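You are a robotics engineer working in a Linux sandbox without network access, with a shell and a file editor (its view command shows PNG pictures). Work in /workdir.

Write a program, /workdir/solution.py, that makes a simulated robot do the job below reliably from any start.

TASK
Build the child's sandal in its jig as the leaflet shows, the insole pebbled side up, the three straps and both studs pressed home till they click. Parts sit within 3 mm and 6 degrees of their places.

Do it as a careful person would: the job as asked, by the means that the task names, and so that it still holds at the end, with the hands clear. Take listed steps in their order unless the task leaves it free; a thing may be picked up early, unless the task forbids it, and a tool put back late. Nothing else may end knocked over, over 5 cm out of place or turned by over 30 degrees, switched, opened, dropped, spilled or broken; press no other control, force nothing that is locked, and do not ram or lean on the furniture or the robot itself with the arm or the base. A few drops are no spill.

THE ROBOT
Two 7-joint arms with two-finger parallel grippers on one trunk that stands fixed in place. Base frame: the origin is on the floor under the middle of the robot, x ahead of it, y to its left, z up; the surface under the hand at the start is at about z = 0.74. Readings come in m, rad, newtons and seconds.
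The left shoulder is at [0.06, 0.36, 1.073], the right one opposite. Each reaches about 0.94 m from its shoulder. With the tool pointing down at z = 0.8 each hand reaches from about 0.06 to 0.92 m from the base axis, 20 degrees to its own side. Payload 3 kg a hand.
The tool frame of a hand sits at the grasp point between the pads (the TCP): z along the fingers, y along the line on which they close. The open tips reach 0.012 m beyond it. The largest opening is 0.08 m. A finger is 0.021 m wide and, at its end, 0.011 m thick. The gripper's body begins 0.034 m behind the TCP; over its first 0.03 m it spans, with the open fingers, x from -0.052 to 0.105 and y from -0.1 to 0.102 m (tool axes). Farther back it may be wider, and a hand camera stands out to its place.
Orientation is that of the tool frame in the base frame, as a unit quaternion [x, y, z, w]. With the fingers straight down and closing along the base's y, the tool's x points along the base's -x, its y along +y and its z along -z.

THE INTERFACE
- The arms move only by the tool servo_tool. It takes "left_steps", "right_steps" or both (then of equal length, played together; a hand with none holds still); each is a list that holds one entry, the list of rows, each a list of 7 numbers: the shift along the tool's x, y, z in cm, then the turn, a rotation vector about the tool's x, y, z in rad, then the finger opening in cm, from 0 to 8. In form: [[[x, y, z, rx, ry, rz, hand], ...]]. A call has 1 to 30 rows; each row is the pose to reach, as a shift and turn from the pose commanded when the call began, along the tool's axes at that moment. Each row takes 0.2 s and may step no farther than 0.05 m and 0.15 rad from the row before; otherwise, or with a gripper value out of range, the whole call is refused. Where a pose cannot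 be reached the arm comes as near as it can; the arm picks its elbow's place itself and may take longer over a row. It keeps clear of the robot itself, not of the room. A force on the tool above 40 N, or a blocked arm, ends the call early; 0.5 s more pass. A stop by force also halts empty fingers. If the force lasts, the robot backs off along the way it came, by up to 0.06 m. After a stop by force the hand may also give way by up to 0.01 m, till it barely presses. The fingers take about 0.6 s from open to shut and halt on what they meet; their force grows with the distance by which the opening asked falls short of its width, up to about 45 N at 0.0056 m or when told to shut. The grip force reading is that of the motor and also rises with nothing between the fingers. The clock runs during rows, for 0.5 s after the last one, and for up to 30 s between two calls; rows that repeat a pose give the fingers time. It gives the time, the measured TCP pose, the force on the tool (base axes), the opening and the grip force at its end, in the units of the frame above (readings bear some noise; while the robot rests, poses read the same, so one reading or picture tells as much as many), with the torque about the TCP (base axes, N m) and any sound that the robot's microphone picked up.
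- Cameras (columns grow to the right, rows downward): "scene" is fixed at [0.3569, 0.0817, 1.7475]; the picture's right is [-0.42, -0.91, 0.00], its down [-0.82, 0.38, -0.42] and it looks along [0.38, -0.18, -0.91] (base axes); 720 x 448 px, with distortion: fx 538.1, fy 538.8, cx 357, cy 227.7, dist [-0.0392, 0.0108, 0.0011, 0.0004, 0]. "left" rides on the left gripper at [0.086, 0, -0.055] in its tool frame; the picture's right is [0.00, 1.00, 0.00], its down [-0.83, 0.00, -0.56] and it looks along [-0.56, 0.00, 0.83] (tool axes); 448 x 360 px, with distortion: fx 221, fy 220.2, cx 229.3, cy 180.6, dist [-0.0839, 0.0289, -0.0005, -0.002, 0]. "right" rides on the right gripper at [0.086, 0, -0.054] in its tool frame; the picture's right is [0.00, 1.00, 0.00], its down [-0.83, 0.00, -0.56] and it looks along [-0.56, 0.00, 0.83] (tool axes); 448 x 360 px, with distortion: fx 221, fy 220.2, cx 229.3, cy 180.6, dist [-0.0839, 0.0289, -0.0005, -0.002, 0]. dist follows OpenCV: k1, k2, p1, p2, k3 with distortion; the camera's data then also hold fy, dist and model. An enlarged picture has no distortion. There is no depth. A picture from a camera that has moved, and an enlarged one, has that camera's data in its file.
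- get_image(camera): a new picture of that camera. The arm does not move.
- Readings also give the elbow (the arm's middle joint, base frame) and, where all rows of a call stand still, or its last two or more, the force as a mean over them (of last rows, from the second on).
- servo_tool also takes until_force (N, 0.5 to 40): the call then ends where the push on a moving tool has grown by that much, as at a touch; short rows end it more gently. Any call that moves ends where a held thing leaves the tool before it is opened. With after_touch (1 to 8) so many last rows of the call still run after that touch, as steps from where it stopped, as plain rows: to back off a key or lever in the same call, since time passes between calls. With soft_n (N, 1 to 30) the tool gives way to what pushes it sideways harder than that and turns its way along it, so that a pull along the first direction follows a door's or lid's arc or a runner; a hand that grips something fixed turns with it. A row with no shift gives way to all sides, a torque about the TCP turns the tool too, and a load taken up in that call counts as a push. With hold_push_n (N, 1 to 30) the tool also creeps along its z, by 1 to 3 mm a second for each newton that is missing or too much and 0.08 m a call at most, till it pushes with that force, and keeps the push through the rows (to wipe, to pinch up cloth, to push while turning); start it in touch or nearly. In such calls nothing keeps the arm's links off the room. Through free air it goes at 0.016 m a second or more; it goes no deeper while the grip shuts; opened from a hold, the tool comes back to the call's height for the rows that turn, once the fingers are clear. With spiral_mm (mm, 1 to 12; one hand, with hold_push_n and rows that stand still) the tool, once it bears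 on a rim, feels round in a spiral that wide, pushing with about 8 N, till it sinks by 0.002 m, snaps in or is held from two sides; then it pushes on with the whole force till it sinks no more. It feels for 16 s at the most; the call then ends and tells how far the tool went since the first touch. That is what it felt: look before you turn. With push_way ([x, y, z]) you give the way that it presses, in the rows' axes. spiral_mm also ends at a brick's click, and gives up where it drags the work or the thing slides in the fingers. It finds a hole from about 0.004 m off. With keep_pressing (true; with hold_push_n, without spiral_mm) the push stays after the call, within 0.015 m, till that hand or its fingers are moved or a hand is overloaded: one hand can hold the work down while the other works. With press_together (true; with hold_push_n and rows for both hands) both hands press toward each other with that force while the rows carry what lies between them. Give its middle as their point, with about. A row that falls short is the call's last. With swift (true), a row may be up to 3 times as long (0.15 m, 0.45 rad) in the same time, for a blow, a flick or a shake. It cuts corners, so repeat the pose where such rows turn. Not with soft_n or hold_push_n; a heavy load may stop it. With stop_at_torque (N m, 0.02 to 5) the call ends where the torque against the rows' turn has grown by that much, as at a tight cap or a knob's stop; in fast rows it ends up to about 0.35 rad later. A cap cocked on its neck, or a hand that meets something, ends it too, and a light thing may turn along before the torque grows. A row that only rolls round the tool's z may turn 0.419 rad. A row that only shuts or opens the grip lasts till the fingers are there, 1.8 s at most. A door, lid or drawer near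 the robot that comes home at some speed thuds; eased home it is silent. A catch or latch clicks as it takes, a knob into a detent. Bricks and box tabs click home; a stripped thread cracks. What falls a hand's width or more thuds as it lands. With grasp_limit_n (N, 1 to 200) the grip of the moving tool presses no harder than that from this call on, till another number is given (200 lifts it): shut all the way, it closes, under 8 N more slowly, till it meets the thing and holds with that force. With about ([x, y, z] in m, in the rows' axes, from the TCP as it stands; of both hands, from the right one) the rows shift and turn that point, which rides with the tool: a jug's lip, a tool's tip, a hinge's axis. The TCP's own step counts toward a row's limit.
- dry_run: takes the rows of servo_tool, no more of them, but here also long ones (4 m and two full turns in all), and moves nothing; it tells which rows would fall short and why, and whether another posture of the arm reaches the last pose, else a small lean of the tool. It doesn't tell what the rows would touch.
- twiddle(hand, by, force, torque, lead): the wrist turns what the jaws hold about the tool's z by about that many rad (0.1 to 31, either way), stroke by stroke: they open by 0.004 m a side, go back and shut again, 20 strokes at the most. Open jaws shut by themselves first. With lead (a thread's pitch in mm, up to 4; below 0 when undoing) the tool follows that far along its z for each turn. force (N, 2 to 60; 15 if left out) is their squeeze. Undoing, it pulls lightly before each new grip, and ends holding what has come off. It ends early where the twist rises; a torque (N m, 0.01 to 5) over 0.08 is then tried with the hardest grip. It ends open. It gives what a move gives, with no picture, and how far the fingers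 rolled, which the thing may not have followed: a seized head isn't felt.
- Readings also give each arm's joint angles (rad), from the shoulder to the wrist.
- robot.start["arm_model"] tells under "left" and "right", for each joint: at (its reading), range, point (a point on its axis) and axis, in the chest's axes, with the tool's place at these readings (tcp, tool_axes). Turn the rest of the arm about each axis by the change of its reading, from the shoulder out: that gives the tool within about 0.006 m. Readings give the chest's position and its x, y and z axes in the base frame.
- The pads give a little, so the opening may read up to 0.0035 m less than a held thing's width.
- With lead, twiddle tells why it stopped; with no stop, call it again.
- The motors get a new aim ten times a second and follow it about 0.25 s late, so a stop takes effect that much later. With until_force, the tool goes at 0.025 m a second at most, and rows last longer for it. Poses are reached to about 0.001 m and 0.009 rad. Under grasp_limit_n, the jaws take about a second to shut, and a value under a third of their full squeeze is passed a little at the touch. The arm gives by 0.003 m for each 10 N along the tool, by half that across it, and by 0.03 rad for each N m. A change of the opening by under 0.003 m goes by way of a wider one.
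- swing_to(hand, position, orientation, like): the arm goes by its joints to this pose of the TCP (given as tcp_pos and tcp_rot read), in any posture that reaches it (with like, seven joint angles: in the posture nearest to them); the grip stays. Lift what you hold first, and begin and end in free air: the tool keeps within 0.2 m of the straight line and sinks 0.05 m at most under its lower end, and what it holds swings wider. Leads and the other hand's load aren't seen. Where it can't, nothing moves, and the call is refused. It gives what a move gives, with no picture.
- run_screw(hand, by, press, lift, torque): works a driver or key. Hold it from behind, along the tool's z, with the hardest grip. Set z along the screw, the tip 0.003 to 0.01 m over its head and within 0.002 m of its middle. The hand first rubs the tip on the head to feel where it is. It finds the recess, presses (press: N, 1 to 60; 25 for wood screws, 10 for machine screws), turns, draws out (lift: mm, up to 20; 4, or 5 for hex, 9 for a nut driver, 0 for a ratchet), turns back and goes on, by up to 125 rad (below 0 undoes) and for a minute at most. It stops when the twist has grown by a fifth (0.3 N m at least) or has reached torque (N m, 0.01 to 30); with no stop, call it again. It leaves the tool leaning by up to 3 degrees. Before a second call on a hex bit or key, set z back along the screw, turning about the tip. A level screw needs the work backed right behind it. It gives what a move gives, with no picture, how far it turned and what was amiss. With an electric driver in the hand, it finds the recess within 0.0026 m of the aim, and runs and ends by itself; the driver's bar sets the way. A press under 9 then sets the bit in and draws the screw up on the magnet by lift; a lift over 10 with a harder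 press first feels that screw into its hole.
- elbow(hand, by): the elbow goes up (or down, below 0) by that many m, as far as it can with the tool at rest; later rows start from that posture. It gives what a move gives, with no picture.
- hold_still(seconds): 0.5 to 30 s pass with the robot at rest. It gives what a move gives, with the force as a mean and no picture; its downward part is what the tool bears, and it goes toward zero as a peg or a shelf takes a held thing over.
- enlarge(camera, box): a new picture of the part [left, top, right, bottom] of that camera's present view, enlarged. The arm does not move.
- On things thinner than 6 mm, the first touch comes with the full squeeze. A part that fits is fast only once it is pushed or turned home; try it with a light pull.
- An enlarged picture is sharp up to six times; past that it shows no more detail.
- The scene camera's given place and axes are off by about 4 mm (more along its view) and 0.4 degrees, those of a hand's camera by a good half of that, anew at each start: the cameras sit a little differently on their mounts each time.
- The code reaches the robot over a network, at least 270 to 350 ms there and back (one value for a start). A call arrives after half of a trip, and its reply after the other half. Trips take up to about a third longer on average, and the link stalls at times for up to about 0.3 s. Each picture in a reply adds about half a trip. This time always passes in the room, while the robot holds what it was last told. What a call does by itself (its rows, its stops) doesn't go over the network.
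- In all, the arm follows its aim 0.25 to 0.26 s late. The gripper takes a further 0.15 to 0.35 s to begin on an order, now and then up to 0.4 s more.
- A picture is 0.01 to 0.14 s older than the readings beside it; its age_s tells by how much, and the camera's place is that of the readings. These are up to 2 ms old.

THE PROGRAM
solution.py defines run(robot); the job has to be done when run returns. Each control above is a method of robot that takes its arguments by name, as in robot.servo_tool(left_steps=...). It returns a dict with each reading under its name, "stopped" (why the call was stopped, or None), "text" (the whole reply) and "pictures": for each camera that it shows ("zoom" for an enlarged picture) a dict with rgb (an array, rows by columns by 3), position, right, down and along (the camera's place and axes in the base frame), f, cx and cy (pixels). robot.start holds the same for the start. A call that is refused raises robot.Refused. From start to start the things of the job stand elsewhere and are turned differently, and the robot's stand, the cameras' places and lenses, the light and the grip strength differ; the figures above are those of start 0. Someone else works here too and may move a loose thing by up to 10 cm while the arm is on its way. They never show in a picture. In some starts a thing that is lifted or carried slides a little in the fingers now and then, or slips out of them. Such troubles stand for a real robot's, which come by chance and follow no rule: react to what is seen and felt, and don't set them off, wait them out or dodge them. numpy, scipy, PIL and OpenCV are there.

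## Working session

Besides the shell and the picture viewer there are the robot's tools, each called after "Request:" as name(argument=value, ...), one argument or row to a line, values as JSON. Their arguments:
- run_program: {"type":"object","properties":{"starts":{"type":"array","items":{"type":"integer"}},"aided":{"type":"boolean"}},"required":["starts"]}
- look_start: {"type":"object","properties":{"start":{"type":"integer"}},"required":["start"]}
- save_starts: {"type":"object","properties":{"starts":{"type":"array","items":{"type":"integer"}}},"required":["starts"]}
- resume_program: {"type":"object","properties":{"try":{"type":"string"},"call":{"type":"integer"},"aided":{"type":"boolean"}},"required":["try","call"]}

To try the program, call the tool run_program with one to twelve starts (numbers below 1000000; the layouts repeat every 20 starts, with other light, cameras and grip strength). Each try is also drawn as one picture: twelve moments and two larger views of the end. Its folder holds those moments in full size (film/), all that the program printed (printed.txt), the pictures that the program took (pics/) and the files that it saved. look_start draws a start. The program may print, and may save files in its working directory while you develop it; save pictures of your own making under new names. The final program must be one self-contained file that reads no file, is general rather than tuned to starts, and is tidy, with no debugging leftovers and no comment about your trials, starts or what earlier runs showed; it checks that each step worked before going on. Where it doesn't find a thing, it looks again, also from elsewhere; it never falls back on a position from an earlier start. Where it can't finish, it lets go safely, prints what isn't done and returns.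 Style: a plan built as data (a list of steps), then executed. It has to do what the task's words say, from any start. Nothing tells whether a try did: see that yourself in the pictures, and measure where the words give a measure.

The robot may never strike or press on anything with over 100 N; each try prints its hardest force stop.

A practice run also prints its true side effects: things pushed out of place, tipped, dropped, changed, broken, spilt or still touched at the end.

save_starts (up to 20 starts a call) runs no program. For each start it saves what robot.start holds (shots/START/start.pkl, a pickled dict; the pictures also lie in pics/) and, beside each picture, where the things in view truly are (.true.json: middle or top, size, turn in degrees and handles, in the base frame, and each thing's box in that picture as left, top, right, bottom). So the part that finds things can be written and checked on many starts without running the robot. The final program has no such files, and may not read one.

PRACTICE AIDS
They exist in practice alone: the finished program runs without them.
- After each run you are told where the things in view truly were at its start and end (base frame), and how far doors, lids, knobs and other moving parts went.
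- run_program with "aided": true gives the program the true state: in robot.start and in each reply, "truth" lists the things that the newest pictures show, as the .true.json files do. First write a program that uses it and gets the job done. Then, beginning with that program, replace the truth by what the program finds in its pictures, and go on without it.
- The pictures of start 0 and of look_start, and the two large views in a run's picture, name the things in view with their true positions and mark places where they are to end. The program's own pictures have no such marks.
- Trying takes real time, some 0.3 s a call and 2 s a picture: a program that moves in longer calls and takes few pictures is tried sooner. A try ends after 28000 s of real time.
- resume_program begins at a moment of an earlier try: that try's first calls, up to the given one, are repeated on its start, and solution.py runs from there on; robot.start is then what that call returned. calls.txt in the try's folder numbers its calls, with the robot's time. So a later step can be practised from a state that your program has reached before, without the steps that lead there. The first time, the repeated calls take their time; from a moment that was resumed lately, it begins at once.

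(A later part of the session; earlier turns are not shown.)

```bash
cd /workdir && wc -l src/*.py dev/hooks.py && cat src/10_geometry.py src/20_shapes.py
```

```text
   81 src/10_geometry.py
  259 src/20_shapes.py
  382 src/30_vision.py
  161 src/40_arms.py
  237 src/50_planning.py
  228 src/60_bench.py
  372 src/70_building.py
   43 src/80_plan.py
   80 dev/hooks.py
 1843 total
"""Builds the child's sandal in its jig, following the leaflet.

The job is the list PLAN at the end of this file. Every part is found by fitting its shape to
pictures from the hand cameras, gripped in a way that suits both where it lies and where it goes,
measured again in the fingers, set in under a force guard and checked before the next step.

Lengths are millimetres, angles degrees unless marked, poses 4 x 4 matrices in the base frame.
"""
import itertools
import re
from dataclasses import dataclass, replace

import cv2
import numpy as np
from scipy import fft, ndimage
from scipy.spatial.transform import Rotation

X, Y, Z = np.eye(3)
TABLE = 740.0
HANDS = ("left", "right")


class Trouble(Exception):
    """A step did not go as expected."""


# ---------------------------------------------------------------- poses

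def unit(v):
    return v / (np.linalg.norm(v, axis=-1, keepdims=True) + 1e-12)


def pose(position=(0, 0, 0), rotation=np.eye(3)):
    out = np.eye(4)
    out[:3, :3], out[:3, 3] = rotation, position
    return out


def shift(x=0.0, y=0.0, z=0.0):
    return pose((x, y, z))


def turn(axis, degrees):
    return pose(rotation=Rotation.from_rotvec(np.multiply(axis, degrees), degrees=True).as_matrix())


def inv(T):
    return np.linalg.inv(T)


def apply(T, points):
    """Moves points by one pose, or by each of a stack of poses."""
    points = np.asarray(points, float)
    if T.ndim == 2:
        return points @ T[:3, :3].T + T[:3, 3]
    return points @ T[:, :3, :3].transpose(0, 2, 1) + T[:, None, :3, 3]


def rotvec(T):
    return Rotation.from_matrix(T[..., :3, :3]).as_rotvec()


def nudge(T, twist, about):
    """Shifts a pose by twist[:3] and turns it by twist[3:] (rad) about a point."""
    R = Rotation.from_rotvec(twist[3:]).as_matrix()
    return pose(about + twist[:3] - R @ about, R) @ T


def angle(a, b):
    return np.degrees(np.arccos(np.clip(np.sum(unit(a) * unit(b), axis=-1), -1, 1)))


def aligned(a, b):
    """The shortest turn that takes direction a to direction b."""
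    axis = np.cross(a, b)
    if np.linalg.norm(axis) < 1e-6:
        axis = np.cross(a, X if abs(a[0]) < 0.9 else Y)
    return turn(unit(axis), angle(a, b))


DOWN = turn(Y, 180)


# ---------------------------------------------------------------- shapes

class Mesh:
    """Solids lofted through loops of points. `solids` have the thing's colour, `trim` may not."""

    def __init__(self, solids, trim=()):
        points, faces, own = [], [], 0
        for number, (loops, endless) in enumerate([*solids, *trim]):
            loops = np.asarray(loops, float)
            corners = loops.reshape(-1, 3)
            tris = self._triangles(*loops.shape[:2], endless)
            if np.linalg.det(corners[tris] - corners.mean(0)).sum() < 0:
                tris = tris[:, ::-1]
            faces.append(tris + sum(map(len, points)))
            points.append(corners)
            own += len(tris) * (number < len(solids))
        self.points, self.faces = np.vstack(points), np.vstack(faces)
        tris = self.points[self.faces]
        normals = np.cross(tris[:, 1] - tris[:, 0], tris[:, 2] - tris[:, 0])
        self.normals = unit(normals)

        sides = {}
        for number, face in enumerate(self.faces.tolist()):
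            for a, b in zip(face, face[1:] + face[:1]):
                sides.setdefault((min(a, b), max(a, b)), []).append(number)
        edges = np.array([(*ends, both[0], both[-1]) for ends, both in sides.items()])
        bend = angle(self.normals[edges[:, 2]], self.normals[edges[:, 3]])
        self.edges, self.sharp = edges[bend > 0.5], bend[bend > 0.5] > 40
        self.own_edge = self.edges[:, 2] < own

        rng = np.random.default_rng(0)
        area = np.linalg.norm(normals[:own], axis=1)
        chosen = rng.choice(own, 2500, p=area / area.sum())
        self.cloud = np.einsum("nk,nkd->nd", rng.dirichlet(np.ones(3), 2500), tris[chosen])
        self.centre = (self.cloud.min(0) + self.cloud.max(0)) / 2
        self.radius = np.linalg.norm(self.cloud - self.centre, axis=1).max()
        self.extent = np.linalg.norm(self.points - self.centre, axis=1).max()

    @staticmethod
    def _triangles(count, size, endless):
        ids = np.arange(count * size).reshape(count, size)
        quads = [(ids[i, j - 1], ids[i, j], ids[(i + 1) % count, j], ids[(i + 1) % count, j - 1])
                 for i in range(count if endless else count - 1) for j in range(size)]
        for cap in () if endless else (ids[0, ::-1], ids[-1]):
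            quads += [(cap[j], cap[j + 1], cap[-j - 2], cap[-j - 1]) for j in range(size // 2 - 1)]
        return np.array([t for a, b, c, d in quads for t in ((a, b, c), (a, c, d))])

    def hides(self, eye, points, slack=0.5):
        """Which points this mesh hides from the eye; all in the mesh's own frame."""
        rays = points - eye
        hidden = np.zeros(len(points), bool)
        near = np.linalg.norm(np.cross(unit(rays), self.centre - eye), axis=1) < self.extent
        if near.any():
            tris = self.points[self.faces] - eye
            basis = np.linalg.inv(tris[np.linalg.det(tris) < -1e-3]).astype(np.float32)
            a, b, c = (rays[near].astype(np.float32) @ basis[:, :, k].T for k in range(3))
            beyond = 1 + slack / np.linalg.norm(rays[near], axis=1, keepdims=True)
            hidden[near] = ((a > 0) & (b > 0) & (c > 0) & (a + b + c > beyond)).any(1)
        return hidden

    def contours(self, eye, spacing):
        """Points on the edges seen from the eye, their directions, and the outward
        direction at those on the outline of the coloured solids (zero at the others)."""
        start, end = self.points[self.edges[:, 0]], self.points[self.edges[:, 1]]
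        normals = self.normals[self.edges[:, 2:]]
        facing = np.einsum("nkd,nd->nk", normals, eye - start) > 0
        outline = facing[:, 0] != facing[:, 1]
        length = np.linalg.norm(end - start, axis=1) * (outline | self.sharp & facing.any(1))
        total = np.cumsum(length)
        marks = np.arange(spacing / 2, total[-1], spacing)
        edge = np.searchsorted(total, marks)
        along = unit(end - start)[edge]
        points = end[edge] - along * (total[edge] - marks)[:, None]
        outward = normals[edge].sum(1) * (outline & self.own_edge)[edge, None]
        seen = ~self.hides(eye, points)
        return points[seen], along[seen], outward[seen]


def circle(radius, count=32):
    a = (np.arange(count) + 0.5) * 2 * np.pi / count
    return radius * np.c_[np.cos(a), np.sin(a)]


def oblong(length, width, corner=0.0):
    signs = np.array([(1, 1), (-1, 1), (-1, -1), (1, -1)])
    centres = signs * (length / 2 - corner, width / 2 - corner)
    if not corner:
        return centres
    a = (np.arange(4)[:, None] + np.linspace(0, 1, 6)) * np.pi / 2
    return (centres[:, None] + corner * np.stack([np.cos(a), np.sin(a)], -1)).reshape(-1, 2)


def widened(polygon, by):
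    along = unit(np.roll(polygon, -1, 0) - polygon)
    normal = np.c_[along[:, 1], -along[:, 0]]
    mitre = normal + np.roll(normal, 1, 0)
    return polygon + by * mitre / np.sum(mitre * normal, 1, keepdims=True)


def stack(levels, endless=False):
    return [np.c_[polygon, np.full(len(polygon), z)] for polygon, z in levels], endless


def prism(polygon, bottom, top):
    return stack([(polygon, bottom), (polygon, top)])


def lathe(profile, endless=False):
    return stack([(circle(r), z) for r, z in profile], endless)


LAST_X = (-101.6, -97.7, -90.7, -81.7, -71.7, -59.8, -45.8, -33.9, -21.9, -10.0, 2.0,
          14.0, 25.9, 37.9, 49.8, 60.8, 71.7, 81.7, 89.7, 95.7, 100.6)
LAST_LEFT = (10.0, 16.4, 22.3, 26.2, 27.9, 28.9, 29.5, 30.5, 31.5, 32.9, 34.4, 36.1, 37.3,
             37.2, 36.9, 34.1, 30.4, 25.1, 19.3, 13.0, 4.3)
LAST_RIGHT = (-9.8, -16.2, -22.1, -26.0, -27.6, -27.9, -26.6, -25.6, -24.2, -25.0, -26.4,
              -30.3, -34.7, -38.2, -38.7, -38.5, -37.3, -34.1, -30.4, -25.5, -18.7)
LAST = np.vstack([(-104.0, 0.1), np.c_[LAST_X, LAST_RIGHT], (104.0, -7.5),
                  np.c_[LAST_X, LAST_LEFT][::-1]])
BED, RIM, INSERT, TAB, PLATE, BOARD = 16.0, 22.0, 8.0, 12.0, 12.0, 8.0
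POCKET_FLOOR = 7.7
POCKETS = {"ring": (-69.0, 0.1), "shank": (-16.0, 4.0), "cushion": (46.0, -1.0)}
SOCKETS = {"heel strap": (-60.0, 0.6), "instep strap": (14.0, 1.8), "toe strap": (54.1, -0.8)}
HALF_SPAN = {"heel strap": 31.0, "instep strap": 37.6, "toe strap": 40.25}
POST_FOOT = {"instep strap": 49.3, "toe strap": 33.5}
BAND_WIDTH = {"instep strap": 24.0, "toe strap": 21.0}


def fence(corners, profile):
    """A wall along some corners of the sole's outline; the profile is (outward, height)."""
    return np.stack([np.c_[widened(LAST, out)[corners], np.full(len(corners), z)]
                     for out, z in profile], 1), False


def sole_mesh():
    rim = ((0, BED), (0, RIM), (-1.6, RIM), (-3, BED))
    solids = [prism(LAST, 0, BED), fence(range(-7, 8), rim), fence(range(11, 34), rim)]
    socket = ((21.6, 10.4, 0), (21.6, 10.4, RIM), (18.5, 7.3, RIM), (15.5, 4.3, RIM - 2.5),
              (15.5, 4.3, 0))
    for (name, (x, y)), side in itertools.product(SOCKETS.items(), (1, -1)):
        at = (x, y + side * HALF_SPAN[name])
        solids.append(stack([(oblong(a, b) + at, z) for a, b, z in socket], endless=True))
    mouths = {"ring": circle(16.45), "shank": oblong(57.8, 17.7, 4.5),
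              "cushion": oblong(31.8, 47.8, 9.5)}
    return Mesh(solids, [prism(mouths[n] + POCKETS[n], BED - 0.1, BED) for n in POCKETS])


def jig_mesh():
    guide = ((10.15, 0), (10.15, 10), (3, 10), (0.6, 6), (0.6, 0))
    return Mesh([prism(widened(LAST, 0.45), -0.1, 0)],
                [prism(oblong(248.8, 138.8), -PLATE, -0.1),
                 fence(range(-4, 5), guide), fence(range(17, 28), guide)])


def tabs(name):
    steps = ((13, 1.8, -TAB), (15, 3.8, 1 - TAB), (15, 3.8, 0))
    return [stack([(oblong(a, b) + (0, side * HALF_SPAN[name]), z) for a, b, z in steps])
            for side in (1, -1)]


def band(line, thickness):
    """The two faces of a band that follows a line in a plane."""
    along = unit(np.gradient(line, axis=0))
    out = np.c_[along[:, 1], -along[:, 0]] * thickness / 2
    return line + out, line - out


def arch_mesh(name, upright, rise, flatness):
    a, half, foot = np.linspace(0, np.pi, 21), HALF_SPAN[name], POST_FOOT[name]
    arc = np.c_[half * np.sign(np.cos(a)) * np.abs(np.cos(a)) ** flatness,
                upright + rise * np.abs(np.sin(a)) ** flatness]
    outer, inner = band(np.vstack([(half, 0), arc, (-half, 0)]), 3.4)
    w = BAND_WIDTH[name] / 2
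    loops = [[(w, *o), (-w, *o), (-w, *i), (w, *i)] for o, i in zip(outer, inner)]
    post = lathe([(2.9, foot), (2.9, foot + 6.2), (2.1, foot + 7)])
    return Mesh([(loops, False), *tabs(name), prism(circle(7.9, 16), foot - 3, foot)], [post])


def heel_mesh():
    a, half = np.linspace(0, np.pi, 19), HALF_SPAN["heel strap"]
    outer, inner = band(np.c_[-10.2 - 36.5 * np.sin(a), half * np.cos(a)], 3.8)
    loops = [[(*o, z), (*o, z - 16.1), (*i, z - 16.1), (*i, z)]
             for o, i, z in zip(outer, inner, 36.4 + 10.3 * np.sin(a))]
    legs = [prism(oblong(20.4, 3.8) + (0, y), 0, 36.4) for y in (half, -half)]
    return Mesh([(loops, False), *legs, *tabs("heel strap")])


def stud_mesh(r):
    return Mesh([lathe([(0.1, 7.5), (3.2, 7.5), (3.2, 1.2), (4.4, 0), (r, 0), (r, 8.6),
                        (0.85 * r, 10.4), (0.55 * r, 12.2), (0.1, 13)])])


def strap_board_mesh():
    holders = [prism(oblong(28, 20) + (x, 50 + side * HALF_SPAN[name]), 0, 14)
               for name, x in (("heel strap", -60), ("instep strap", 30), ("toe strap", 112))
               for side in (1, -1)]
    pegs = [prism(circle(r, 8) + (118, y), 0, h) for y in (-36, -93) for r, h in ((7, 8), (3, 15))]
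    stands = [prism(oblong(a, b) + at, 0, h) for a, b, at, h in (
        (5, 14, (-105, 50), 44), (24, 24, (-105, -90), 7.5), (11, 11, (-115, -30), 7.5),
        (48, 9, (-25, -90), 7.5), (22, 38, (52, -85), 7.5))]
    return Mesh([prism(oblong(300, 250), -BOARD, 0)], holders + pegs + stands)


def sole_board_mesh():
    rails = [prism(oblong(10, 220) + (x, 0), 0, 10) for x in (-57, 54)]
    return Mesh([prism(oblong(260, 250), -BOARD, 0)], rails)


def leaflet_mesh():
    return Mesh([stack([(oblong(193 - 190 * t, 420) + (96.5 + 39 * t, 0), 265 * t)
                        for t in np.linspace(0, 1, 25)])])


def finger_mesh(opening):
    levels = ((9, 0, 14.3, 12), (9, 0, 14.3, -6), (9, 7, 15, -6.1), (11, 16, 25.5, -23),
              (11, 11, 25.5, -34))
    return Mesh([stack([(oblong(2 * w, b - a) + (0, side * (opening + a + b) / 2), z)
                        for w, a, b, z in levels]) for side in (1, -1)])


@dataclass
class Kind:
    """What a thing looks like. `turns` is its symmetry about its z: 1, 2, or 0 if round.
    `flips` says it is the same upside down; `flat` that it only ever lies flat; `swing` is how
    far it may be turned from facing the robot."""
    mesh: Mesh
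    colour: str
    turns: int = 1
    flips: bool = False
    flat: bool = False
    swing: int = 180

    def twins(self, step=15):
        """All the poses, in the thing's own frame, that look alike."""
        spins = [turn(Z, a) for a in range(0, 360, 360 // self.turns if self.turns else step)]
        flip = shift(z=INSERT) @ turn(X, 180)
        return np.array(spins + [s @ flip for s in spins if self.flips])


KINDS = {
    "jig": Kind(jig_mesh(), "yellow", flat=True),
    "strap board": Kind(strap_board_mesh(), "wood", flat=True),
    "sole board": Kind(sole_board_mesh(), "wood", turns=2, flat=True),
    "leaflet": Kind(leaflet_mesh(), "paper", flat=True, swing=30),
    "sole": Kind(sole_mesh(), "black"),
    "insole": Kind(Mesh([prism(widened(LAST, -3.85), 0, 6.8)]), "blue"),
    "cushion": Kind(Mesh([prism(oblong(30, 46, 8.8), 0, INSERT)]), "green", turns=2, flips=True),
    "shank": Kind(Mesh([prism(oblong(56, 16, 4), 0, INSERT)]), "steel", turns=2, flips=True),
    "ring": Kind(Mesh([lathe([(15.55, 0), (15.55, INSERT), (10.2, INSERT), (9.25, INSERT - 1),
                              (9.25, 0)], endless=True)]), "orange", turns=0, flips=True),
    "core": Kind(Mesh([prism(circle(8.5), 0, INSERT)]), "purple", turns=0, flips=True),
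    "toe strap": Kind(arch_mesh("toe strap", 14.1, 16.3, 1.09), "grey", turns=2),
    "instep strap": Kind(arch_mesh("instep strap", 12.0, 34.0, 1.0), "teal", turns=2),
    "heel strap": Kind(heel_mesh(), "red"),
    "pink stud": Kind(stud_mesh(9.5), "pink", turns=0),
    "yellow stud": Kind(stud_mesh(11.0), "yellow", turns=0),
}
```

```bash
cd /workdir && cat src/30_vision.py
```

```text
# ---------------------------------------------------------------- pictures

# Colours as segments in (log red/green, log blue/green), balanced on the grey of the fingers.
COLOURS = {
    "grey": ((-0.03, 0.0), (0.03, -0.08)), "mat": ((-0.12, -0.09), (-0.26, -0.17)),
    "wood": ((0.12, -0.19), (0.34, -0.52)), "yellow": ((0.06, -0.55), (0.2, -1.6)),
    "blue": ((-0.17, 0.16), (-0.5, 0.42)), "purple": ((0.16, 0.3), (0.5, 0.75)),
    "green": ((-0.32, -0.36), (-0.7, -0.8)), "orange": ((0.36, -0.38), (0.8, -0.95)),
    "teal": ((-0.28, 0.03), (-1.2, 0.1)), "pink": ((0.22, 0.1), (0.65, 0.2)),
    "red": ((0.6, -0.1), (1.3, -0.3)), "beige": ((0.04, -0.2), (0.08, -0.3)),
    "dusk": ((0.08, -0.04), (0.16, -0.08)),
}


def colour_gaps(logs):
    """How far each pixel, given as the logarithms of its channels, is from each of the colours."""
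    hue, gaps = (logs[..., ::2] - logs[..., 1:2]).astype(np.float32), []
    for a, b in np.array(list(COLOURS.values()), np.float32):
        t = np.clip((hue - a) @ (b - a) / np.sum((b - a) ** 2), 0, 1)
        gaps.append(cv2.magnitude(*cv2.split(hue - a - t[..., None] * (b - a))))
    return np.array(gaps)


def camera_pose(picture):
    axes = np.array([picture["right"], picture["down"], picture["along"]]).T
    return pose(1000 * np.array(picture["position"]), Rotation.from_matrix(axes).as_matrix())


class Camera:
    """A hand camera: its lens, its stated mount, the measured error of that, and its white."""

    def __init__(self, picture, tool, opening):
        self.f, self.middle = picture["f"], np.array([picture["cx"], picture["cy"]])
        self.size = np.array(picture["rgb"].shape[1::-1])
        self.mounts, self.error = [], np.eye(4)
        view = View(self, picture, tool, opening)
        spots = [(10, side * (opening / 2 + 18 + d), -15 - 1.5 * d)
                 for side in (1, -1) for d in np.linspace(-2, 2, 9)]
        self.white = np.median(sample(view.rgb, view.project(apply(tool, spots))), 0) + 8.0

    def balance(self, views, points):
        """Takes the white from points on the jig's plate, a steadier grey than the fingers'."""
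        seen = [sample(view.rgb, view.project(points))[view.unhidden(points, ())] for view in views]
        self.white = (np.median(np.vstack(seen), 0) + 8.0) * (0.86, 0.84, 0.85)

    @property
    def stated_mount(self):
        mean = np.mean(self.mounts, 0)
        return pose(mean[:3, 3], Rotation.from_matrix(mean[:3, :3]).as_matrix())


def sample(image, pixels):
    pixels = np.asarray(pixels, np.float32)
    flat = pixels.reshape(-1, pixels.shape[-2], 2)
    values = cv2.remap(image, flat[..., 0], flat[..., 1], cv2.INTER_LINEAR,
                       borderMode=cv2.BORDER_REPLICATE)
    return values.reshape(pixels.shape[:-1] + image.shape[2:])


class View:
    """One picture without distortion, and where it was taken from."""

    def __init__(self, camera, picture, tool, opening):
        self.camera, self.stated = camera, camera_pose(picture)
        camera.mounts.append(inv(tool) @ self.stated)
        self.tool = self.stated @ inv(camera.stated_mount)
        self.f, self.middle = picture["f"], np.array([picture["cx"], picture["cy"]])
        self.rgb, self.fingers, self.masks = picture["rgb"], finger_mesh(opening), {}
        self.size = np.array(self.rgb.shape[1::-1])
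        if picture.get("dist") is not None:
            lens, ideal = (np.array([[self.f, 0, self.middle[0]], [0, fy, self.middle[1]], Z])
                           for fy in (picture["fy"], self.f))
            self.rgb = cv2.undistort(self.rgb, lens, np.array(picture["dist"], float), None, ideal)
        self.lab = cv2.cvtColor(self.rgb.astype(np.float32) / 255, cv2.COLOR_RGB2Lab)

    @property
    def pose(self):
        return self.stated @ self.camera.error

    @property
    def eye(self):
        return self.pose[:3, 3]

    def project(self, points):
        local = apply(inv(self.pose), points)
        return local[..., :2] / np.maximum(local[..., 2:], 1) * self.f + self.middle

    def inside(self, pixels, margin=0.0):
        return ((pixels >= margin) & (pixels <= self.size - 1 - margin)).all(-1)

    def beside(self, things):
        """The part of the picture that is clear of these (mesh, pose) things."""
        free = np.ones(self.rgb.shape[:2], np.uint8)
        for mesh, at in things:
            corners = apply(at, mesh.points)
            ahead = apply(inv(self.pose), corners)[:, 2] > 20
            pixels = np.rint(self.project(corners)).astype(np.int32)
            for face in pixels[mesh.faces[ahead[mesh.faces].all(1)]]:
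                cv2.fillConvexPoly(free, face, 0)
        return cv2.erode(free, np.ones((5, 5), np.uint8)) > 0

    def mask(self, colour, lenient=False):
        """Where the picture has this colour; for "open", where the fingers leave it free."""
        if not self.masks:
            smooth = cv2.GaussianBlur(self.rgb, (3, 3), 0.6)
            logs, clipped = np.log((smooth + 8.0) / self.camera.white), smooth > 245
            gaps = colour_gaps(logs)
            nearest, light = gaps.argmin(0), logs.mean(-1)
            found = {name: nearest == k for k, name in enumerate(COLOURS)}
            found["blue"] |= clipped[..., 2] & (logs[..., 0] < logs[..., 1] - 0.1)
            found["black"] = (found["grey"] | found["dusk"]) & (light < -0.25)
            found["paper"] = (found["grey"] | found["beige"]) & (light > 0.3)
            found["grey"] = found["grey"] & (light > -0.9)
            found["steel"] = found["grey"] | found["paper"] | found["dusk"] & (light > 0.3)
            found["open"] = self.beside([(self.fingers, self.tool)])
            gaps = np.minimum(gaps, colour_gaps(logs + 0.2 * clipped))
            close = {name: gap < 0.14 for name, gap in zip(COLOURS, gaps)}
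            close["black"], close["steel"] = close["grey"] & (light < 0), close["grey"] & (light > -0.9)
            self.masks = {name: (mask, mask | close.get(name, False)) for name, mask in found.items()}
        return self.masks[colour][lenient].astype(np.float32)

    def unhidden(self, points, others):
        """Which points are in the picture and not behind the fingers or the (mesh, pose) others."""
        seen = self.inside(self.project(points), 3)
        for mesh, at in [(self.fingers, self.tool), *others]:
            back = inv(at)
            seen[seen] = ~mesh.hides(apply(back, self.eye), apply(back, points[seen]), 2.2)
        return seen


# ---------------------------------------------------------------- fitting shapes to pictures

@dataclass
class Edges:
    """Points of a shape's edges, each with the line in one picture that it should lie on."""
    view: View
    points: np.ndarray
    targets: np.ndarray
    normals: np.ndarray
    found: np.ndarray
    outline: np.ndarray
    share: float

    def misfit(self, at):
        """Distances from the lines, and their slopes for moves of the point and the camera."""
        view, world = self.view, apply(at, self.points)
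        local = apply(inv(view.pose), world)
        error = np.sum((view.project(world) - self.targets) * self.normals, 1)
        slope = np.c_[self.normals, -np.sum(self.normals * local[:, :2], 1) / local[:, 2]]
        return (error * local[:, 2] / view.f, world, slope @ view.pose[:3, :3].T,
                -np.c_[slope, np.cross(local, slope)])


def pixel_size(view, point):
    return apply(inv(view.pose), point)[2] / view.f


def match_edges(view, kind, at, reach, others):
    """Looks across each visible edge of the shape, as far as reach, for an edge in the picture."""
    mesh = kind.mesh
    pixel = pixel_size(view, apply(at, mesh.centre))
    points, along, outward = mesh.contours(apply(inv(at), view.eye), max(mesh.radius / 45, pixel))
    wanted = outward.any(1) | (pixel < 1) | kind.flat
    keep = wanted.copy()
    keep[keep] = view.unhidden(apply(at, points[keep]), others)
    if pixel <= 0 or keep.sum() < 8:
        return None
    points, along, outward = points[keep], along[keep], outward[keep]
    pixels, ahead, out = (view.project(apply(at, points + 0.1 * d)) for d in (0, along, outward))
    tangent = unit(ahead - pixels)
    normal = np.c_[tangent[:, 1], -tangent[:, 0]]
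    normal *= np.where(np.sum((out - pixels) * normal, 1) < 0, -1, 1)[:, None]

    span = np.clip(reach / pixel, 1.5, 60)
    steps = np.arange(-span - 4, span + 4.1, 0.5)
    line = pixels[:, None] + normal[:, None] * steps[:, None]
    side = tangent[:, None] * min(1.5, 0.5 / pixel)
    profile = sum(sample(view.lab, line + k * side) for k in (-1, 0, 1)) / 3
    slope = 2 * np.linalg.norm(ndimage.gaussian_filter1d(profile, 1.4, 1, order=1), axis=2)
    leaves = -8 * ndimage.gaussian_filter1d(sample(view.mask(kind.colour), line), 3, 1, order=1)
    peak = (slope > np.roll(slope, 1, 1)) & (slope >= np.roll(slope, -1, 1))
    peak &= (np.abs(steps) <= span) & view.inside(line, 2) & (slope > 1.3)
    score = peak * np.minimum(slope, 8) * np.exp(-(steps / span) ** 2)
    score = score * (0.2 + np.clip(leaves, 0, 1) * outward.any(1)[:, None])
    best, rows = np.maximum(score.argmax(1), 1), np.arange(len(score))
    a, b, c = (slope[rows, best + k] for k in (-1, 0, 1))
    offset = steps[best] + np.clip(0.25 * (a - c) / np.minimum(a - 2 * b + c, -1e-6), -0.5, 0.5)
    return Edges(view, points, pixels + normal * offset[:, None], normal, score.max(1) > 0,
                 outward.any(1), keep.sum() / wanted.sum())


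@dataclass
class Fit:
    """A pose, and how well each picture bears it out (0 to 1, None where it is not seen)."""
    pose: np.ndarray
    grades: list

    @property
    def grade(self):
        grades = [g for g in self.grades if g is not None]
        if len(grades) < min(2, len(self.grades)):
            return sum(grades) / 3
        return (np.mean(grades) + min(grades)) / 2

    @property
    def level(self):
        return abs(self.pose[2, 2]) > 0.9999

    @property
    def merit(self):
        """The grade, with a bonus for lying level and right side up."""
        return self.grade + 0.04 * self.level + 0.02 * self.pose[2, 2]


LOOSE, LEVEL = (20, 20, 20, 30, 30, 30), (20, 20, 10, 0.005, 0.005, 20)
SLIDING = (20, 20, 0.002, 0.005, 0.005, 20)
COARSE, FINE = (8, 5, 3, 2, 1.2, 0.8, 0.6), (3, 2, 1.2, 0.8, 0.6)
MOUNT_DOUBT = np.array([2.5, 2.5, 2.5, 0.004, 0.004, 0.004])


def refine(kind, start, views, others=(), doubt=LOOSE, reaches=COARSE, camera=None):
    """Fits a pose to the edges in the views. `doubt` is how far off the start may be along and
    about the base axes. With a camera, the error of its mount is fitted as well."""
    at, centre = start, kind.mesh.centre
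    stiffness = np.r_[doubt[:3], np.radians(doubt[3:]), MOUNT_DOUBT] ** -2.0
    for reach in reaches:
        matches = [match_edges(view, kind, at, reach, others) for view in views]
        for _ in range(3):
            about = apply(at, centre)
            strayed = np.r_[about - apply(start, centre), rotvec(at @ inv(start)), np.zeros(6)]
            if camera:
                strayed[6:] = np.r_[camera.error[:3, 3], rotvec(camera.error)]
            normal, pull = np.diag(stiffness), stiffness * strayed
            for edges in filter(None, matches):
                error, world, slope, lens = edges.misfit(at)
                pixel = pixel_size(edges.view, about)
                jacobian = np.c_[slope, np.cross(world - about, slope),
                                 lens * (edges.view.camera is camera)]
                weight = edges.found / (1 + (error / max(reach / 3, pixel / 2)) ** 2)
                weight *= 40 / max(len(error), 80) / (0.1 ** 2 + (pixel / 3) ** 2)
                normal += jacobian.T @ (jacobian * weight[:, None])
                pull += jacobian.T @ (weight * error)
            step = -np.linalg.solve(normal, pull)
            at = nudge(at, step[:6], about)
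            if camera:
                camera.error = camera.error @ nudge(np.eye(4), step[6:], np.zeros(3))
    return Fit(at, [agreement(view, kind, at, others) for view in views])


def agreement(view, kind, at, others=()):
    """The share of the outline that lies on edges, times the share of the surface in colour."""
    edges = match_edges(view, kind, at, 1.5, others)
    cloud = kind.mesh.cloud[:500]
    cloud = apply(at, cloud[~kind.mesh.hides(apply(inv(at), view.eye), cloud)])
    cloud = cloud[view.unhidden(cloud, others)]
    if edges is None or edges.outline.sum() < 12 or edges.share < 0.2 or len(cloud) < 10:
        return None
    tolerance = 0.35 + 0.6 * pixel_size(view, apply(at, kind.mesh.centre))
    on_edge = edges.found * np.exp(-(edges.misfit(at)[0] / tolerance) ** 2)
    coloured = sample(view.mask(kind.colour, True), view.project(cloud)).mean()
    return float(np.average(on_edge, weights=edges.outline + 0.3) * min(1, coloured / 0.7)
                 * min(1, 0.4 + 1.5 * edges.share))


def attitudes(kind, tumbled):
    """Orientations to try: standing or lying as usual, or tumbled any way."""
    ups = [Z]
    if tumbled and not kind.flat:
        for tilt in range(15, 91 if kind.flips else 181, 15):
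            count = max(1, round(18 * np.sin(np.radians(tilt))))
            ups += [apply(turn(Z, 360 * k / count) @ turn(X, tilt), Z) for k in range(count)]
    step = 15 if len(ups) > 1 else 5
    swing = kind.swing // kind.turns if kind.turns else 1
    spins = [turn(Z, a) for a in range(-swing, swing, step)]
    return (np.array(spins)[:, None] @ np.array([aligned(up, Z) for up in ups])).reshape(-1, 4, 4)


def silhouette_search(kind, views, near, tumbled, count):
    """The poses near a point whose silhouettes best fill the thing's colour in all the views."""
    mesh, size = kind.mesh, 56
    cell = mesh.radius / 12
    turned = attitudes(kind, tumbled)
    clouds = apply(turned, mesh.cloud[:1200] - mesh.centre).astype(np.float32)
    grid = np.stack(np.meshgrid(np.arange(size), np.arange(size)), -1) - size / 2
    scores = []
    for view in views:
        distance, frame = np.linalg.norm(near - view.eye), aligned(Z, near - view.eye)[:3, :3]
        pixels = view.project(near + cell * grid @ frame[:, :2].T)
        blur = max(0.3, 0.4 * cell / abs(pixel_size(view, near)))
        mask = sample(cv2.GaussianBlur(view.mask(kind.colour), (0, 0), blur), pixels)
        known = sample(view.mask("open"), pixels) * view.inside(pixels)
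        local = clouds @ frame.astype(np.float32)
        cells = np.rint(local[..., :2] / (cell * (1 + local[..., 2:] / distance))).astype(int)
        stamps = np.zeros((len(turned), size, size), np.uint8)
        stamps[np.arange(len(turned))[:, None], cells[..., 1] + size // 2,
               cells[..., 0] + size // 2] = 1
        rings = cv2.dilate(stamps.reshape(-1, size), np.ones((5, 5), np.uint8))
        rings = rings.reshape(stamps.shape) - stamps
        kernels = sum(sign * k / k.sum((1, 2), np.float32, keepdims=True)
                      for sign, k in ((np.float32(1), stamps), (np.float32(-1), rings)))
        spectrum = fft.rfft2(fft.ifftshift(mask * known + 0.3 * (1 - known)).astype(np.float32))
        scores.append((fft.irfft2(np.conj(fft.rfft2(kernels)) * spectrum), frame, distance))

    across = cell * np.arange(-13, 14)
    hopeful = np.argsort(-sum(s.max((1, 2)) for s, _, _ in scores))[:150]
    ranked = []
    for k in hopeful:
        lowest = apply(turned[k], mesh.points - mesh.centre)[:, 2].min()
        heights = TABLE + np.array([0] if kind.flat else [0, 8, 17, 26, 34]) - lowest - near[2]
        moves = np.stack(np.meshgrid(across, across, heights), -1).reshape(-1, 3)
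        total = 0
        for score, frame, distance in scores:
            local = moves @ frame
            total += sample(score[k], local[:, :2] / (cell * (1 + local[:, 2:] / distance))
                            + size / 2)
        best = np.argmax(total)
        ranked.append((total[best] / len(views),
                       pose(near + moves[best]) @ turned[k] @ pose(-mesh.centre)))
    distinct = []
    for score, at in sorted(ranked, key=lambda item: -item[0]):
        if len(distinct) < count and all(mismatch(kind, at, b)[1] > 25 for _, b in distinct):
            distinct.append((score, at))
    return distinct


def mismatch(kind, a, b):
    """How far apart two poses of a thing are, in position and in angle, allowing for symmetry."""
    twins = b @ kind.twins(step=360)
    if kind.turns:
        turned = np.degrees(np.linalg.norm(rotvec(inv(a) @ twins), axis=1)).min()
    else:
        turned = angle(a[:3, 2], twins[:, :3, 2]).min()
    return np.linalg.norm(apply(a, kind.mesh.centre) - apply(b, kind.mesh.centre)), turned


def fit_at_rest(kind, start, views, others=(), reaches=COARSE):
    """Refines the pose of a thing on the bench. It counts as level unless a tilt fits better."""
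    if kind.flat:
        return refine(kind, start, views, others, SLIDING, [3 * r for r in reaches[:3]] + [*FINE])
    fit = refine(kind, start, views, others, LOOSE, reaches)
    for at, steps in ((fit.pose, FINE), (start, reaches)):
        up = at[:3, 2] * (np.sign(at[2, 2]) if kind.flips else 1)
        if angle(up, Z) < 35 and not fit.level:
            upright = nudge(at, np.r_[0, 0, 0, rotvec(aligned(up, Z))], apply(at, kind.mesh.centre))
            fit = best_of(fit, refine(kind, upright, views, others, LEVEL, steps))
    return fit


def best_of(*fits):
    return max(fits, key=lambda fit: fit.merit)


def recognise(kind, views, near, others=(), tumbled=False):
    """The best fit of a thing lying near a point, without a guess at how it is turned."""
    starts = silhouette_search(kind, views, near, tumbled, 5 if tumbled else 2)
    return best_of(*(fit_at_rest(kind, at, views, others) for _, at in starts))


def likely_spots(kind, views, covered, count=6):
    """Places where the views show a patch of a thing's colour and size, but for the parts of the
    pictures that are covered by the given (mesh, pose) things."""
    cell, mesh = 3.0, kind.mesh
    height, width = TABLE + 8 + (mesh.centre[2] - mesh.cloud[:, 2].min()), mesh.radius / cell
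    grid = np.stack(np.meshgrid(np.arange(250, 1100, cell), np.arange(-750, 750, cell), [height],
                                indexing="ij"), -1)[:, :, 0]
    votes, voters = 0.0, 0.0
    for view in views:
        pixels = view.project(grid)
        known = sample(view.mask("open"), pixels) * view.inside(pixels)
        coloured = known * sample(view.mask(kind.colour) * view.beside(covered), pixels)
        labels = ndimage.label(ndimage.binary_opening(coloured > 0.5))[0]
        too_large = np.bincount(labels.ravel()) > 8 * (width + 2) ** 2
        too_large[0] = False
        votes = votes + coloured * ~ndimage.binary_dilation(too_large[labels], iterations=2)
        voters = voters + known
    share = votes / (voters + 1)
    patch = ndimage.gaussian_filter(share, 0.45 * width) - ndimage.gaussian_filter(share, width)
    patch *= np.hypot(grid[..., 0], grid[..., 1] / 2) < 1030
    peaks = np.argwhere((patch == ndimage.maximum_filter(patch, int(1.5 * width))) & (patch > 0.01))
    return [grid[i, j] for i, j in peaks[np.argsort(-patch[tuple(peaks.T)])[:count]]]
```

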